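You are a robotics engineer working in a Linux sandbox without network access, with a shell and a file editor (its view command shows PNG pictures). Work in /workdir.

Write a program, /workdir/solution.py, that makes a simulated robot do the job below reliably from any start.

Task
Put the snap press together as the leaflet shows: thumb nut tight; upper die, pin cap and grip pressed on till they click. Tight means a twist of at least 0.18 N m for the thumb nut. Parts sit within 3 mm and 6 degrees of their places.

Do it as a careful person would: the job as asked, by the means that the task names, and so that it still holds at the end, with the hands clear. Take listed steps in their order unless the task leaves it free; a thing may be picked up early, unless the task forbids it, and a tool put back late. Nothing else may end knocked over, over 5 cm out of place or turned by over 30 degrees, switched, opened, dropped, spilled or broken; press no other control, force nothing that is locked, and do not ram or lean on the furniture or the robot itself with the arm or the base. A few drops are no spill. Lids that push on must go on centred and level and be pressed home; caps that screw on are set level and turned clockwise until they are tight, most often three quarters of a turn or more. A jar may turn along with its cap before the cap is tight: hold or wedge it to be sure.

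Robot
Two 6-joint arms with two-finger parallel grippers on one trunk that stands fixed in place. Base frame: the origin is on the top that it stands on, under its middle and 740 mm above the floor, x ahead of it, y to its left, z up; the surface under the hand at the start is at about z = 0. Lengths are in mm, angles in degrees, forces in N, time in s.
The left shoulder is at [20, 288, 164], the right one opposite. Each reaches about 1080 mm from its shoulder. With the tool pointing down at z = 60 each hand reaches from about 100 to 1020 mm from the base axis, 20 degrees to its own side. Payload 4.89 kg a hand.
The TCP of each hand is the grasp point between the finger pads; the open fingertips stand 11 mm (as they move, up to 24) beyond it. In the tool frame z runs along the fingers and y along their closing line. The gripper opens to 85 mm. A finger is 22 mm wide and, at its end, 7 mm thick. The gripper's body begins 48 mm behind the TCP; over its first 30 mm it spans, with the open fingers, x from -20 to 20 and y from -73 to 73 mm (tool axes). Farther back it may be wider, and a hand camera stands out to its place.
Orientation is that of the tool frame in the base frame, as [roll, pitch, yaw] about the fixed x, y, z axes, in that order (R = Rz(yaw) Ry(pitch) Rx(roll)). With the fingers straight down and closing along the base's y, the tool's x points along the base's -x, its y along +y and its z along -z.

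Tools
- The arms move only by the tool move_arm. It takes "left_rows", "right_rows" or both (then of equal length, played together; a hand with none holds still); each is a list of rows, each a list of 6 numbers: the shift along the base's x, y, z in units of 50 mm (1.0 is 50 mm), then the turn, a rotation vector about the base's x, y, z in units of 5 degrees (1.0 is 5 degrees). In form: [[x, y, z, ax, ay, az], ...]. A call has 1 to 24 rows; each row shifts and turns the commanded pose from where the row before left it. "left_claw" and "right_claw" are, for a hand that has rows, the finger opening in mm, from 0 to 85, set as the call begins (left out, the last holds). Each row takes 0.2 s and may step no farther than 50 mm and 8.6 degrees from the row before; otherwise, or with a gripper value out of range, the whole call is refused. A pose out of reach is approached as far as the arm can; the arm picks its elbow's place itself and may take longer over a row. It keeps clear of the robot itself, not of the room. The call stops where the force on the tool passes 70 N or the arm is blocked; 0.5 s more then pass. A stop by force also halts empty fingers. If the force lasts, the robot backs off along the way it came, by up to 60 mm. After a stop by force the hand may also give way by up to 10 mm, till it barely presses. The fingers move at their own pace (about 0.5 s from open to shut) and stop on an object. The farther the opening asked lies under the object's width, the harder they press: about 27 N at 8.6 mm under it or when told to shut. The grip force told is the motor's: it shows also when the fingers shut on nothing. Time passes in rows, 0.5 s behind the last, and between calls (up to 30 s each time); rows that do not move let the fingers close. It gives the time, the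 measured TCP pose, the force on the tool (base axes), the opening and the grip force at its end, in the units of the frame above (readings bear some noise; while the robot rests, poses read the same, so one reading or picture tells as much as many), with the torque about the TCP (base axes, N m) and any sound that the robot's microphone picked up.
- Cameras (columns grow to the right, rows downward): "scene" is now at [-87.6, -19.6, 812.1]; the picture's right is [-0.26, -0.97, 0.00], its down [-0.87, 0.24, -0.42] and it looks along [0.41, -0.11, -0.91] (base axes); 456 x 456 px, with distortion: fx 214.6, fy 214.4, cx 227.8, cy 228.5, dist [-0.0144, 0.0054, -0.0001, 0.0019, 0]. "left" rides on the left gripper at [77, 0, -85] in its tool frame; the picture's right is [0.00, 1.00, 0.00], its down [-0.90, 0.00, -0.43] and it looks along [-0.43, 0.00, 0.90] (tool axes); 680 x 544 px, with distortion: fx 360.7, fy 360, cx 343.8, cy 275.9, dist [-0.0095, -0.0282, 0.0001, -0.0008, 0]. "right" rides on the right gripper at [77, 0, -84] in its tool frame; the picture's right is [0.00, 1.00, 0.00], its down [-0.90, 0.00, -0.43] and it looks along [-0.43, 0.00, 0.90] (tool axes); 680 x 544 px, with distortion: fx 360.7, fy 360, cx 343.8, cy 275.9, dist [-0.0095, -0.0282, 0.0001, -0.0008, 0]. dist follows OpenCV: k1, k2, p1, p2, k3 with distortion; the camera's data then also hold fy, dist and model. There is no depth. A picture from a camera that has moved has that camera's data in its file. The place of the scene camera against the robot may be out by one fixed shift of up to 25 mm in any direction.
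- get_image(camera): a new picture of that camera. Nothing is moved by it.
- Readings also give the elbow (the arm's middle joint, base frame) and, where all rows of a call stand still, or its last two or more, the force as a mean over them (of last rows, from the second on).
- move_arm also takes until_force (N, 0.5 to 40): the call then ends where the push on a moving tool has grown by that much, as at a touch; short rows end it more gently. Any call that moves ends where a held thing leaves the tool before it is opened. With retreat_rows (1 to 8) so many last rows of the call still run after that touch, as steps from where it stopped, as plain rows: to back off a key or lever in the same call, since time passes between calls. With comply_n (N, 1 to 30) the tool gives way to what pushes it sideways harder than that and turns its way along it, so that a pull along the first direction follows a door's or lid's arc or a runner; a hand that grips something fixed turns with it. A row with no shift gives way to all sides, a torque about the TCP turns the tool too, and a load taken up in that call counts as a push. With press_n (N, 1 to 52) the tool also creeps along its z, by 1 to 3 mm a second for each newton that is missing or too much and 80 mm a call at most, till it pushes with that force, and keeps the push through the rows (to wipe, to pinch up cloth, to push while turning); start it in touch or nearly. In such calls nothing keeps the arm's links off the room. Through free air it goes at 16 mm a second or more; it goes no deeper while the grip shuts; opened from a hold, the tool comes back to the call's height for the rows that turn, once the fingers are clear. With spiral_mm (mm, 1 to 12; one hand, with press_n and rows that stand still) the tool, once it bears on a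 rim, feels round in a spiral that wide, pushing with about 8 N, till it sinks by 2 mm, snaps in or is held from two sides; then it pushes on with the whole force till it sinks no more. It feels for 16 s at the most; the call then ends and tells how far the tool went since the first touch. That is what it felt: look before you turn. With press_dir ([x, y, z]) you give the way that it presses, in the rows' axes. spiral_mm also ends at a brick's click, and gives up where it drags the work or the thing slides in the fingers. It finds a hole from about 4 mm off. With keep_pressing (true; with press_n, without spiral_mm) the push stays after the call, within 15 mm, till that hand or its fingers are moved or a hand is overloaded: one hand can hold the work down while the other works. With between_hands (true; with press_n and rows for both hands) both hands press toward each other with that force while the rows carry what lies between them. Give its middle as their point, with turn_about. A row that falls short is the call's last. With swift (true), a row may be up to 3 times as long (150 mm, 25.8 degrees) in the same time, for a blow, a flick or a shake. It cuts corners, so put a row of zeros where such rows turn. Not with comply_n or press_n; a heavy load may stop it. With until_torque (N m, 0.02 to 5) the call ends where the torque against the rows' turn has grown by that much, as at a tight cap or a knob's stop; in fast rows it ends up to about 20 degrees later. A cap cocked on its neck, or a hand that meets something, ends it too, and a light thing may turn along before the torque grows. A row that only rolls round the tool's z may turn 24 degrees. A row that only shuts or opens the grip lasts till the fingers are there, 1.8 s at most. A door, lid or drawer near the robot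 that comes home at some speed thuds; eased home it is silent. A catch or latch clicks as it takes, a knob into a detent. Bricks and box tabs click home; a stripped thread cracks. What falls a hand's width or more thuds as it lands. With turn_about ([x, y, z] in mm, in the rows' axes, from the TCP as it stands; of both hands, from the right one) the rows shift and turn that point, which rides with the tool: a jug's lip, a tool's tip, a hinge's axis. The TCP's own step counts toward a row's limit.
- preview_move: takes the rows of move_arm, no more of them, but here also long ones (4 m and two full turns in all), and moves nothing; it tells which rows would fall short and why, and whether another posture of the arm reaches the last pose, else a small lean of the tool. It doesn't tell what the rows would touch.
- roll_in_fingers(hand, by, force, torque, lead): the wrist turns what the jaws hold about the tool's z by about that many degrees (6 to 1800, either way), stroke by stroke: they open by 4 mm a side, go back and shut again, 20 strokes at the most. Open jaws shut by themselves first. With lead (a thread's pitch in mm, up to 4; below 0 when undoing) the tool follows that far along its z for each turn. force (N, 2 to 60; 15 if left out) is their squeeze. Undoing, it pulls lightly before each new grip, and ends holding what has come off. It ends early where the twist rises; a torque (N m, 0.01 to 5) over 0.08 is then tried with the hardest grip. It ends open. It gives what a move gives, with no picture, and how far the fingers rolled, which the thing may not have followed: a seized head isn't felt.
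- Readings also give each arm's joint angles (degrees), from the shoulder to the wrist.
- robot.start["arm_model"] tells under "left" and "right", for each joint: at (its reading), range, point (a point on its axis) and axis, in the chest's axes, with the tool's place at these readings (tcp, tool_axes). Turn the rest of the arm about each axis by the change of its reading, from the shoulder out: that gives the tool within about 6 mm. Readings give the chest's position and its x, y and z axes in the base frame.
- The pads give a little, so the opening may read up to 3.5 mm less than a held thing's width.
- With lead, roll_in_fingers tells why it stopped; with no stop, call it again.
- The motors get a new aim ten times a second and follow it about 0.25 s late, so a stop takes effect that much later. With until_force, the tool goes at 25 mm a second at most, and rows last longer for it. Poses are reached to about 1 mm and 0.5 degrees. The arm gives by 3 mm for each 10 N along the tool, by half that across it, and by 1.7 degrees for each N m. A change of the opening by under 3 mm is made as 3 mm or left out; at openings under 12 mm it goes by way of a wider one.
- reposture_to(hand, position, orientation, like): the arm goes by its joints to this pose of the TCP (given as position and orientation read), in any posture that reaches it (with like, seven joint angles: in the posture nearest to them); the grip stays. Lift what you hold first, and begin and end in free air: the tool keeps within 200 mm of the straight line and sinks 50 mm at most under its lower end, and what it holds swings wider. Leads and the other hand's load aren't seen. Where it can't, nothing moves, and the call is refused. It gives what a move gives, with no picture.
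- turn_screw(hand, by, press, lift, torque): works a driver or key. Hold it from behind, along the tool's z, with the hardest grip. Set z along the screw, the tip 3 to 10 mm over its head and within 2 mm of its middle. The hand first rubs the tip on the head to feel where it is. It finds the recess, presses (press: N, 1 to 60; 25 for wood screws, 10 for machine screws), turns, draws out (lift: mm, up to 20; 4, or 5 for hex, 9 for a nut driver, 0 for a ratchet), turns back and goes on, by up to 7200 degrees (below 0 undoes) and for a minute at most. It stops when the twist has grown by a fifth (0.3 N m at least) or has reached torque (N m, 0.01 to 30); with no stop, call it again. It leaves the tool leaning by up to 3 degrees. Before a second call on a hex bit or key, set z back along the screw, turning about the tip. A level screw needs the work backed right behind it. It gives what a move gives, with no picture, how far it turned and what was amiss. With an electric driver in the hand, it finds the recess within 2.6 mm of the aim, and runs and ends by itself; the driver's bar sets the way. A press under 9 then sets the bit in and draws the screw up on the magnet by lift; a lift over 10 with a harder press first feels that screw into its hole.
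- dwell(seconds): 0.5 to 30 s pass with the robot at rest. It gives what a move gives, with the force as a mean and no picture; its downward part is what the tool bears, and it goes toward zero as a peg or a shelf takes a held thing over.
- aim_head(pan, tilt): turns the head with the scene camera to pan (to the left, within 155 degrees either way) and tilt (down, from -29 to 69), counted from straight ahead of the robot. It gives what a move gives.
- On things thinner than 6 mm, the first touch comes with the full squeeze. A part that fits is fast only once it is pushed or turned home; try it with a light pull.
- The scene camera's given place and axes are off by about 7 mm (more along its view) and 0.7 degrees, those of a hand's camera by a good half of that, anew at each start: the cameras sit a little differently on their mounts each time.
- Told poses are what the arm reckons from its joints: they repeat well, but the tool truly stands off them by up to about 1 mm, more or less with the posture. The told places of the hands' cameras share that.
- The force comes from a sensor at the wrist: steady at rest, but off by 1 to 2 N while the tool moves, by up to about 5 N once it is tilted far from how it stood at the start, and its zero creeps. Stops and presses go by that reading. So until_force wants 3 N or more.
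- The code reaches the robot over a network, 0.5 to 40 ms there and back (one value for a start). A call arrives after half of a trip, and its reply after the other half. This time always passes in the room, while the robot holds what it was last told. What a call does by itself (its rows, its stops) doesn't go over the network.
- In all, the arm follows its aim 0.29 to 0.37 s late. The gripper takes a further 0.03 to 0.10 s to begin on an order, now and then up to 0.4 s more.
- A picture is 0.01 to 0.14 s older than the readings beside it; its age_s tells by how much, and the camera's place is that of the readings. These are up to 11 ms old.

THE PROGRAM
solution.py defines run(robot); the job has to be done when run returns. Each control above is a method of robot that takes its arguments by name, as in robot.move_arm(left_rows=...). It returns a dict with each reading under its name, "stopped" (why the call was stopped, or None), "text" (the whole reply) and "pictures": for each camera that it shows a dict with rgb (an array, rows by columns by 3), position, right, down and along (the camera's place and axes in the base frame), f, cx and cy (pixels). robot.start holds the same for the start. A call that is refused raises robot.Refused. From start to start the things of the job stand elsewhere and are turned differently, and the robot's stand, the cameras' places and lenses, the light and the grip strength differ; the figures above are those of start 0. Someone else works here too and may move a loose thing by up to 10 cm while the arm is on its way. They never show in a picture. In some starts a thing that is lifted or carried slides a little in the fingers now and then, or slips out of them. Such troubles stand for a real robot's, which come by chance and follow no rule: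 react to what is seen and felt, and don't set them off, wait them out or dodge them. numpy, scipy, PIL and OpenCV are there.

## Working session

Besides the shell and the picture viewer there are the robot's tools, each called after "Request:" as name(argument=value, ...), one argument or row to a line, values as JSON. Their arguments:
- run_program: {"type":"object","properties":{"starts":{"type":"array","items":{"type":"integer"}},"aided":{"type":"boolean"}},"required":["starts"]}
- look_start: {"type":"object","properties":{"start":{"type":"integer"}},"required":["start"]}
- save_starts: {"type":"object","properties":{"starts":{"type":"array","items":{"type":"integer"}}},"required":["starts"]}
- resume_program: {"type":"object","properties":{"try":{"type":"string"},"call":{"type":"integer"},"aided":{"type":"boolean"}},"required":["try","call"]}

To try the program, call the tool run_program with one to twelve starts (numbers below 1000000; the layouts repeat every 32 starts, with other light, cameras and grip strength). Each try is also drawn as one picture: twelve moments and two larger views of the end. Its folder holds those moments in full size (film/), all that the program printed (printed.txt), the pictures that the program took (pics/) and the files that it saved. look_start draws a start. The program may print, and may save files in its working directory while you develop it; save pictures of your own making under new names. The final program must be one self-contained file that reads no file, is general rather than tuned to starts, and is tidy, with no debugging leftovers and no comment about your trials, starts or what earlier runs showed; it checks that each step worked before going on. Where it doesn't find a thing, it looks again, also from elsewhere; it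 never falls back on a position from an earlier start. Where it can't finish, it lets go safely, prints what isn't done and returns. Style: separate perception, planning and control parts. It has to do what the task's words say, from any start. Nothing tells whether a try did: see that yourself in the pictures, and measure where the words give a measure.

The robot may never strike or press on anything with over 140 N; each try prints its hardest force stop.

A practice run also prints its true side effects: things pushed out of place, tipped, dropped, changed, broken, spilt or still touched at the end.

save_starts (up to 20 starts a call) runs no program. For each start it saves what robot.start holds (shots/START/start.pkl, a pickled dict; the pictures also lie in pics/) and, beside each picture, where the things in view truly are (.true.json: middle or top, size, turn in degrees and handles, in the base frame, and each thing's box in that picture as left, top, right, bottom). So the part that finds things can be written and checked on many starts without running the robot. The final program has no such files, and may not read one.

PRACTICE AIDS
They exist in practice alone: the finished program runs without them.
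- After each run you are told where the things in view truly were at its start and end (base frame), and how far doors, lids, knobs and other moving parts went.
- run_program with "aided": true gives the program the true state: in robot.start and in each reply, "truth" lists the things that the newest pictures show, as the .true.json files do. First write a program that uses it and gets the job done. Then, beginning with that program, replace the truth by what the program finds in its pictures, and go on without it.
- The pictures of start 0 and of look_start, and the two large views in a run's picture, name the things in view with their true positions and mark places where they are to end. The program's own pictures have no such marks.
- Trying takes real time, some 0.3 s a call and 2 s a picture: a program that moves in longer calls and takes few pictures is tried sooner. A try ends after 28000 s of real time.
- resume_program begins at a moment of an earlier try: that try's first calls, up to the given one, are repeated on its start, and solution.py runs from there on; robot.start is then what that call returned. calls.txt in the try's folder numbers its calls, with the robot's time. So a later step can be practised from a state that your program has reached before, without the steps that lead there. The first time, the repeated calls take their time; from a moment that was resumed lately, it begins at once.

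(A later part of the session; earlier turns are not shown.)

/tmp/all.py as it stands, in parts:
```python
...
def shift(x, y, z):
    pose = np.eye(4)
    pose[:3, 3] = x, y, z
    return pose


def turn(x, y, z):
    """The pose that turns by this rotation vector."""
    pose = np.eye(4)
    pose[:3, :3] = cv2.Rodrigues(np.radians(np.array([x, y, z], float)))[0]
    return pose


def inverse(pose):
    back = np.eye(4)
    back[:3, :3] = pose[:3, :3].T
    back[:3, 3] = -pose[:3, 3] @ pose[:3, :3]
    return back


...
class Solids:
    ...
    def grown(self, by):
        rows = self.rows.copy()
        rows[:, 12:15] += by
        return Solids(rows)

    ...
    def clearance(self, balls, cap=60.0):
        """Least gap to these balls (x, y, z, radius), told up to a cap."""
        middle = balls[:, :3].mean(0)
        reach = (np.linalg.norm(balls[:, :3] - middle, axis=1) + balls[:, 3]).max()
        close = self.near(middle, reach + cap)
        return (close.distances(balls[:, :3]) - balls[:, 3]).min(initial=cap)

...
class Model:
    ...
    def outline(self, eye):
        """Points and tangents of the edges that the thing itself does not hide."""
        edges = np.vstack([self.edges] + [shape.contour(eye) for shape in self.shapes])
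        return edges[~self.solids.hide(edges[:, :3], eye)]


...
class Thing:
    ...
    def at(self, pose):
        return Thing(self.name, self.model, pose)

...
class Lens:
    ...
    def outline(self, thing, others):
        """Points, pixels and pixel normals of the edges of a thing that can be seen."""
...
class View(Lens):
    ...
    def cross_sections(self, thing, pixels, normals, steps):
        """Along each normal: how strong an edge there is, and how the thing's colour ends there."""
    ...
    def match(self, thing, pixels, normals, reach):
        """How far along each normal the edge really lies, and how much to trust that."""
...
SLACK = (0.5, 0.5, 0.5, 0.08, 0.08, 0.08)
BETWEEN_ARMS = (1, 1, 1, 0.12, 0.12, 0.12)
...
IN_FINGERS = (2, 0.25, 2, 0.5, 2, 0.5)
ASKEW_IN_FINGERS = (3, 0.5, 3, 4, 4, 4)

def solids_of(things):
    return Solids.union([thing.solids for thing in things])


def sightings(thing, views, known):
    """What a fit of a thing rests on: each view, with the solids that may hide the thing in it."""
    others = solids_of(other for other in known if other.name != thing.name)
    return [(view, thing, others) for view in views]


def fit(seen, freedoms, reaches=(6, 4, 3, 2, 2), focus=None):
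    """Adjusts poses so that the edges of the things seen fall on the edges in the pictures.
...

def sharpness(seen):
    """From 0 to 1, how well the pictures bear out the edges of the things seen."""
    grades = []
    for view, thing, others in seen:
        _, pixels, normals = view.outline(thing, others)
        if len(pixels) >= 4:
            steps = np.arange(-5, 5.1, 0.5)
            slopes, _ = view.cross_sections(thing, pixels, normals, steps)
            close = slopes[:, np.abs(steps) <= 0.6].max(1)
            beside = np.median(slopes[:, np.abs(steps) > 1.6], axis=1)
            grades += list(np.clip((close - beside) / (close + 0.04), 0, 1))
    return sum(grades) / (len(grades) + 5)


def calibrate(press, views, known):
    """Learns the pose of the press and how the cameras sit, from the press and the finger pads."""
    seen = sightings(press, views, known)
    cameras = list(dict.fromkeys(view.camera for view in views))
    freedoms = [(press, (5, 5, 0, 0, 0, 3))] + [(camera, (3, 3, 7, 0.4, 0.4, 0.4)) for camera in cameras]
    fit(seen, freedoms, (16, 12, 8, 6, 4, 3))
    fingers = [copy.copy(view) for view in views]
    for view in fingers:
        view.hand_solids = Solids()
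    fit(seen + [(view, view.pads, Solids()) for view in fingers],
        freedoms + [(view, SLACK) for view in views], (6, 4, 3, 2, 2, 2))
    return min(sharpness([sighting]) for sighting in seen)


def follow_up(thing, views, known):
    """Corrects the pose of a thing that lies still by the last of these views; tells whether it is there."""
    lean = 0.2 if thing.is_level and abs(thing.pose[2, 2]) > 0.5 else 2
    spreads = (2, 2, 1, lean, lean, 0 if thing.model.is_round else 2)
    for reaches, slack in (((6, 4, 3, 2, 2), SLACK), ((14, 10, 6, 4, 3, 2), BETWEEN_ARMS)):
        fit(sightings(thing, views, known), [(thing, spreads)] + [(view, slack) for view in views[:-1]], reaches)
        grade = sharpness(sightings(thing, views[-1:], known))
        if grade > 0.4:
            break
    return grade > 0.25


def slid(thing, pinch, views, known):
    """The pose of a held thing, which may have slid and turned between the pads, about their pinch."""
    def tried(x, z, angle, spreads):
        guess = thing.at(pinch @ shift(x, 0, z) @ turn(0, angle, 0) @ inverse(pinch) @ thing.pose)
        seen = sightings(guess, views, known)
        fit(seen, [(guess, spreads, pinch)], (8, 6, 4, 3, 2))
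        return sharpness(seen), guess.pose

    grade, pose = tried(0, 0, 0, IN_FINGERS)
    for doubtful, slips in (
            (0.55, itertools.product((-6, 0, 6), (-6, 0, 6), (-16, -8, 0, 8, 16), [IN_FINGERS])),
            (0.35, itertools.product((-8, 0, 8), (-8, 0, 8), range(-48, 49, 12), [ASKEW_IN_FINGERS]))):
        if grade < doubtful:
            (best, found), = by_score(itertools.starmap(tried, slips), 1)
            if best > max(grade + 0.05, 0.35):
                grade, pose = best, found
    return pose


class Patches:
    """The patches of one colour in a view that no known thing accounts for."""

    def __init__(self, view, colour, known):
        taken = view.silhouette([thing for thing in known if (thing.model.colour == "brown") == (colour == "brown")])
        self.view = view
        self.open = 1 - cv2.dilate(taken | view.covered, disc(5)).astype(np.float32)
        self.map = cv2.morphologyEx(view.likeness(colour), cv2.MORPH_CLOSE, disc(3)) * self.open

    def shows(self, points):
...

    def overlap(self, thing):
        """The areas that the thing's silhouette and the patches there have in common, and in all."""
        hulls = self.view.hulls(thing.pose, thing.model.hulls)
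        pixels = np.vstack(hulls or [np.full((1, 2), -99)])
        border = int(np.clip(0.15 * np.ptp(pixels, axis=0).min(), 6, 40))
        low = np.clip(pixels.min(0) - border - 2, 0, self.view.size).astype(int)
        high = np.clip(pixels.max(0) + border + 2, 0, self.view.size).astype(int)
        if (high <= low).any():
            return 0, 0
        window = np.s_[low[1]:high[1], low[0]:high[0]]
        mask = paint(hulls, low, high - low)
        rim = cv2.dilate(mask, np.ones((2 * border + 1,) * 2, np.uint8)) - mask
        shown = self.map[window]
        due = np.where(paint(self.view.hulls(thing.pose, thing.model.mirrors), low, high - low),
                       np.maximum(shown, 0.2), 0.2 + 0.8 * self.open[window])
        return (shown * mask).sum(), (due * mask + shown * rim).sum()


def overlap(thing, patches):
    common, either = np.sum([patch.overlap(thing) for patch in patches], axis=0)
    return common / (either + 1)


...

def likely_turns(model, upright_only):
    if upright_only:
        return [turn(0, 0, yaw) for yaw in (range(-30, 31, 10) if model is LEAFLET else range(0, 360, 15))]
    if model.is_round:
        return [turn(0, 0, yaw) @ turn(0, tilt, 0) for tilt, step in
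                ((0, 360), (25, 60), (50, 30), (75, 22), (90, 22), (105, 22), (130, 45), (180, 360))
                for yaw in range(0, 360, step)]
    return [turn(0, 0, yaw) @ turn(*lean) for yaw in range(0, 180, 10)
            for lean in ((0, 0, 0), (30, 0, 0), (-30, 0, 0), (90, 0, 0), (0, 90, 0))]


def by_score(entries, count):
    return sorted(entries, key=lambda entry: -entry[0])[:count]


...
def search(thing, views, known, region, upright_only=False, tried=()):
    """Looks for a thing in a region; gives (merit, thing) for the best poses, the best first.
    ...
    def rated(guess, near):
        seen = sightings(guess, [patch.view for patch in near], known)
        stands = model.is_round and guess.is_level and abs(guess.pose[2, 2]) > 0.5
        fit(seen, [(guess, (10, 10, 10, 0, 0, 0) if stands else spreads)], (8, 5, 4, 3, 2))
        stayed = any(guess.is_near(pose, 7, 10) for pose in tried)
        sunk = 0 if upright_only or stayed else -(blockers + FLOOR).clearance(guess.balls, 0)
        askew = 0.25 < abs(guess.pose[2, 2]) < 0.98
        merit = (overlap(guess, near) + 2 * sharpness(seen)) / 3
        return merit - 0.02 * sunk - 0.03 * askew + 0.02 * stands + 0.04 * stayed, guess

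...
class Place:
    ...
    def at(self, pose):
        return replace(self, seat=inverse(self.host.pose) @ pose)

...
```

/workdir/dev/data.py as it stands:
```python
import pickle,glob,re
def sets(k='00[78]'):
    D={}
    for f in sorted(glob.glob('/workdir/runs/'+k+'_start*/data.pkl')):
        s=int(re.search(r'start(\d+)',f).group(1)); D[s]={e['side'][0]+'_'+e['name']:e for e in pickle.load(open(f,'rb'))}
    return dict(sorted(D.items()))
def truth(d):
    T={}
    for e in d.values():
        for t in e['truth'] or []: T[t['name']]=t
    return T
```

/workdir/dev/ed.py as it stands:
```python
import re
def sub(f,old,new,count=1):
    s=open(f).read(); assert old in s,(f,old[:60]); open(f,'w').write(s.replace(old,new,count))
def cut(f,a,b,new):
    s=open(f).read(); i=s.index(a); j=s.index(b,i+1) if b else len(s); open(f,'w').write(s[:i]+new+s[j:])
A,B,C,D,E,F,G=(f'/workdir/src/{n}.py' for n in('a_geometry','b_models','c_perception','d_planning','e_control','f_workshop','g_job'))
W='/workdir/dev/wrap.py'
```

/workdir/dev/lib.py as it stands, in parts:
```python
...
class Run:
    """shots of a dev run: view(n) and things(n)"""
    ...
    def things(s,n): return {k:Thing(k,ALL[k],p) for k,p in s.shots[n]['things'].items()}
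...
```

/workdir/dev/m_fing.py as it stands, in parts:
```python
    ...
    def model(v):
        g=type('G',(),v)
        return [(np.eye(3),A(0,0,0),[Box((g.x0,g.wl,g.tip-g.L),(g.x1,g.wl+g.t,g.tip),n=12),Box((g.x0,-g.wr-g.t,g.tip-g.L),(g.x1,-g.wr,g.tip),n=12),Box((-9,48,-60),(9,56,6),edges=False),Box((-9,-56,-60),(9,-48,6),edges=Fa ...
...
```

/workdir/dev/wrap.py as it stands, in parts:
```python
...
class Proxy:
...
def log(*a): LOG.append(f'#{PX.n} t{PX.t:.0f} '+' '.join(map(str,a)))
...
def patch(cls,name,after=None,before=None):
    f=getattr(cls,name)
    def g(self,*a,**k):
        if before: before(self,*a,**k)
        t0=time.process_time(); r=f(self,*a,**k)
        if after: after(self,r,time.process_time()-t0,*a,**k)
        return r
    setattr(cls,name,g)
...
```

View /tmp/o.png

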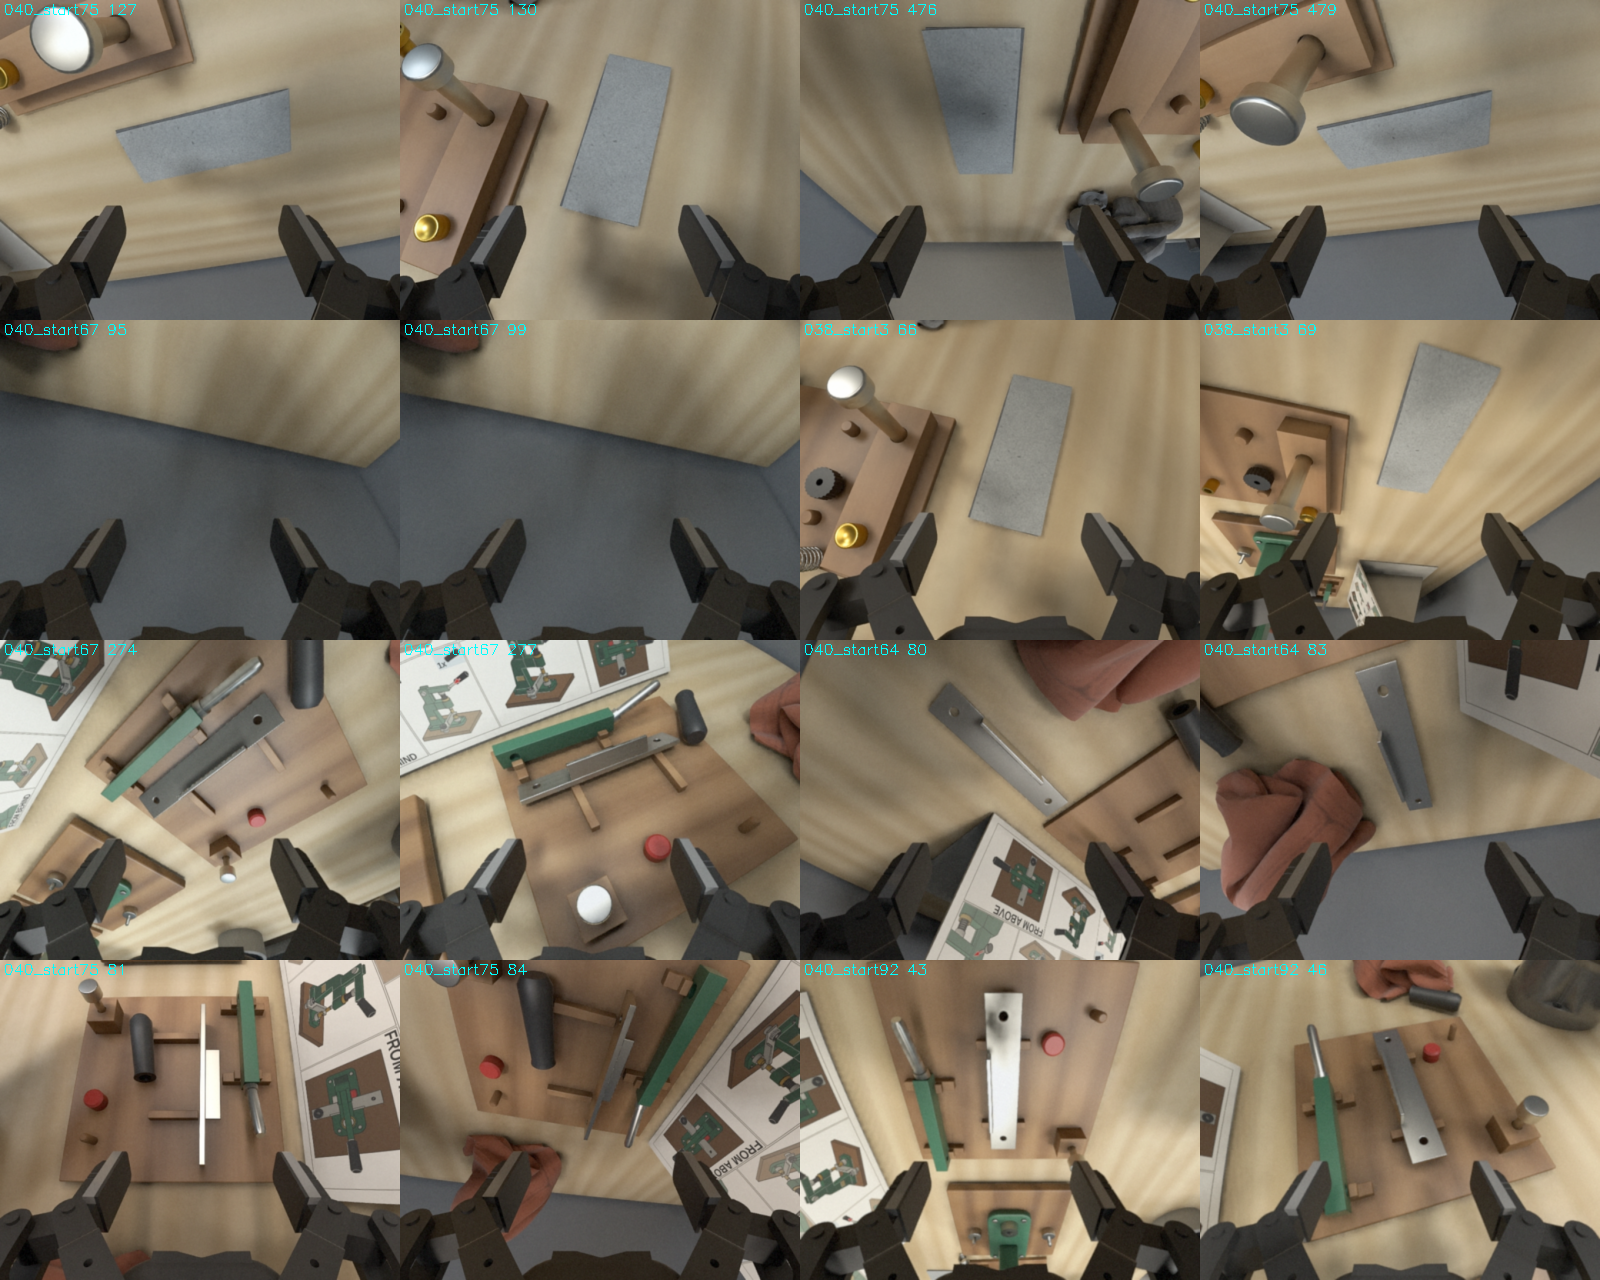

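```bash
cd /workdir; cat > /tmp/e4.py <<'EOF'
exec(open('/workdir/dev/ed.py').read())
# --- perception
cut(C,"def sharpness(seen):","def calibrate(",'''def edge_grades(seen):
    """From 0 to 1, how well the pictures bear out each piece of edge of the things seen."""
    grades = []
    for view, thing, others in seen:
        _, pixels, normals = view.outline(thing, others)
        if len(pixels) >= 4:
            steps = np.arange(-5, 5.1, 0.5)
            slopes, _ = view.cross_sections(thing, pixels, normals, steps)
            close = slopes[:, np.abs(steps) <= 0.6].max(1)
            beside = np.median(slopes[:, np.abs(steps) > 1.6], axis=1)
            grades += list(np.clip((close - beside) / (close + 0.04), 0, 1))
    return grades


def sharpness(seen):
    grades = edge_grades(seen)
    return sum(grades) / (len(grades) + 5)


''')
cut(C,"def follow_up(","class Patches:",'''def follow_up(thing, views, known):
    """Corrects the pose of a thing that lies still by the last of these views; tells whether it may be there."""
    if len(edge_grades(sightings(thing, views[-1:], known))) < 12:
        return True
    lean = 0.2 if thing.is_level and abs(thing.pose[2, 2]) > 0.5 else 2
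    spreads = (2, 2, 1, lean, lean, 0 if thing.model.is_round else 2)
    for reaches, slack in (((6, 4, 3, 2, 2), SLACK), ((14, 10, 6, 4, 3, 2), BETWEEN_ARMS)):
        fit(sightings(thing, views, known), [(thing, spreads)] + [(view, slack) for view in views[:-1]], reaches)
        grade = sharpness(sightings(thing, views[-1:], known))
        if grade > 0.4:
            break
    return grade > 0.25


def slid(thing, pinch, views, known):
    """The pose of a held thing, which may have slid and turned between the pads, about their pinch.

    A pose is graded by all the edges that speak for it, so that it gains nothing by being hidden.
    """
    count = len(edge_grades(sightings(thing, views, known))) + 5
    others = solids_of(other for other in known if other is not thing)

    def tried(x, z, angle, spreads):
        guess = thing.at(pinch @ shift(x, 0, z) @ turn(0, angle, 0) @ inverse(pinch) @ thing.pose)
        seen = sightings(guess, views, known)
        fit(seen, [(guess, spreads, pinch)], (8, 6, 4, 3, 2))
        grades = np.array(edge_grades(seen))
        sunk = -others.grown(-2).clearance(guess.balls, 0)
        return 0.25 + (grades - 0.25).sum() / max(count, len(grades)) - 0.03 * sunk, guess.pose

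    grade, pose = tried(0, 0, 0, IN_FINGERS)
    for doubtful, gain, slips in (
            (0.55, 0.05, itertools.product((-6, 0, 6), (-6, 0, 6), (-16, -8, 0, 8, 16), [ASKEW_IN_FINGERS])),
            (0.38, 0.12, itertools.product((-8, 0, 8), (-8, 0, 8), range(-48, 49, 12), [LOOSE_IN_FINGERS]))):
        if grade < doubtful:
            (best, found), = by_score(itertools.starmap(tried, slips), 1)
            if best > max(grade, 0.3) + gain:
                grade, pose = best, found
    return pose


''')
sub(C,"ASKEW_IN_FINGERS = (3, 0.5, 3, 4, 4, 4)","ASKEW_IN_FINGERS = (2, 0.4, 2, 1, 3, 1)\nLOOSE_IN_FINGERS = (3, 0.5, 3, 4, 4, 4)")
sub(C,'''    def overlap(self, thing):
        """The areas that the thing's silhouette and the patches there have in common, and in all."""
''','''    def overlap(self, thing, apron):
        """The areas that a thing's silhouette and the patches there, or on an apron round it, share and cover."""
''')
sub(C,"        border = int(np.clip(0.15 * np.ptp(pixels, axis=0).min(), 6, 40))\n",
"        border = int(np.clip(max(0.15 * np.ptp(pixels, axis=0).min(),\n                                 apron * self.view.focal[0] / np.linalg.norm(thing.centre - self.view.eye)), 6, 60))\n")
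sub(C,'''def overlap(thing, patches):
    common, either = np.sum([patch.overlap(thing) for patch in patches], axis=0)''','''def overlap(thing, patches, apron=0.0):
    common, either = np.sum([patch.overlap(thing, apron) for patch in patches], axis=0)''')
sub(C,"        merit = (overlap(guess, near) + 2 * sharpness(seen)) / 3\n","        merit = (overlap(guess, near, APRON * (model.colour == \"grey\")) + 2 * sharpness(seen)) / 3\n")
sub(C,"def likely_turns(","APRON = 25.0\n\n\ndef likely_turns(")
EOF
python3 /tmp/e4.py
cat > /tmp/t66.py <<'EOF'
exec(open('/workdir/dev/lib.py').read())
def redo(run,name,lo=0.40,most=4):
    R=Run(run); L=open(R.dir+'/log.txt').read().splitlines(); sv=False; k=0
    for l in L:
        sv=sv or 'state survey' in l
        m=re.match(r'#(\d+) t\d+   search ([\d.]+) '+name+r' c\[(.*?)\] ax.*err\[(.*?)\]',l)
        if not(m and sv) or float(m[2])<lo: continue
        n=int(m[1]); ns=[k for k in sorted(R.shots) if k<=n][-2:]; TH=R.things(ns[-1]); c=np.array(m[3].split(),float)
        if name not in TH or np.linalg.norm(TH[name].centre-c)>30: continue
        V=[R.view(k) for k in ns]; g=TH[name]; out=[]
        global APRON
        for APRON in (0,15,25):
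            r=search(g,V,list(TH.values()),[(a-b,a+b) for a,b in zip(g.centre,(20,20,12))],tried=[g.pose])[0]; out.append(round(float(r[0]),2))
        print(run,n,name,m[2],out,'FALSE' if np.linalg.norm(np.array(m[4].split(),float))>25 else '',flush=True)
        k+=1
        if k>=most: break
if sys.argv[1]=='a':
    for s in (64,67,75,92): redo(f'040_start{s}','edge guide',.45)
else:
    redo('040_start70','thumb nut',.37,7); redo('040_start64','thumb nut',.37,3); redo('040_start85','thumb nut',.37,3)
    for s in (68,76,82,85): redo(f'040_start{s}','lever grip',.37,1)
    for s in (68,): redo(f'040_start{s}','ram',.37,1); redo(f'040_start{s}','pivot pin',.37,1)
EOF
export OMP_NUM_THREADS=1; python3 /tmp/t66.py a > /tmp/a.txt & python3 /tmp/t66.py b > /tmp/b.txt; wait; cat /tmp/a.txt /tmp/b.txt
```

```text
040_start64 47 edge guide 0.70 [0.7, 0.7, 0.7] 
040_start64 59 edge guide 0.62 [0.62, 0.62, 0.62] 
040_start64 83 edge guide 0.59 [0.59, 0.59, 0.59] 
040_start67 99 edge guide 0.51 [0.51, 0.46, 0.42] FALSE
040_start67 277 edge guide 0.67 [0.67, 0.67, 0.67] 
040_start75 46 edge guide 0.67 [0.67, 0.67, 0.67] 
040_start75 73 edge guide 0.80 [0.8, 0.8, 0.8] 
040_start75 84 edge guide 0.71 [0.71, 0.71, 0.71] 
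040_start75 130 edge guide 0.50 [0.5, 0.48, 0.45] FALSE
040_start92 46 edge guide 0.75 [0.75, 0.75, 0.75] 
040_start70 85 thumb nut 0.52 [0.52, 0.52, 0.52] 
040_start70 91 thumb nut 0.69 [0.69, 0.66, 0.62] 
040_start70 143 thumb nut 0.61 [0.61, 0.6, 0.59] 
040_start70 159 thumb nut 0.65 [0.65, 0.63, 0.63] 
040_start70 222 thumb nut 0.40 [0.4, 0.26, 0.24] FALSE
040_start70 251 thumb nut 0.37 [0.37, 0.27, 0.23] FALSE
040_start70 258 thumb nut 0.43 [0.43, 0.34, 0.3] FALSE
040_start64 125 thumb nut 0.78 [0.78, 0.78, 0.78] 
040_start64 203 thumb nut 0.74 [0.74, 0.72, 0.72] 
040_start64 239 thumb nut 0.68 [0.71, 0.71, 0.7] 
040_start85 86 thumb nut 0.69 [0.69, 0.69, 0.69] 
040_start68 615 lever grip 0.71 [0.71, 0.71, 0.71] 
040_start76 752 lever grip 0.77 [0.77, 0.77, 0.77] 
040_start82 714 lever grip 0.79 [0.79, 0.78, 0.78] 
040_start85 694 lever grip 0.68 [0.68, 0.68, 0.68] 
040_start68 349 ram 0.60 [0.6, 0.59, 0.57] 
040_start68 508 pivot pin 0.59 [0.59, 0.59, 0.59] 
```

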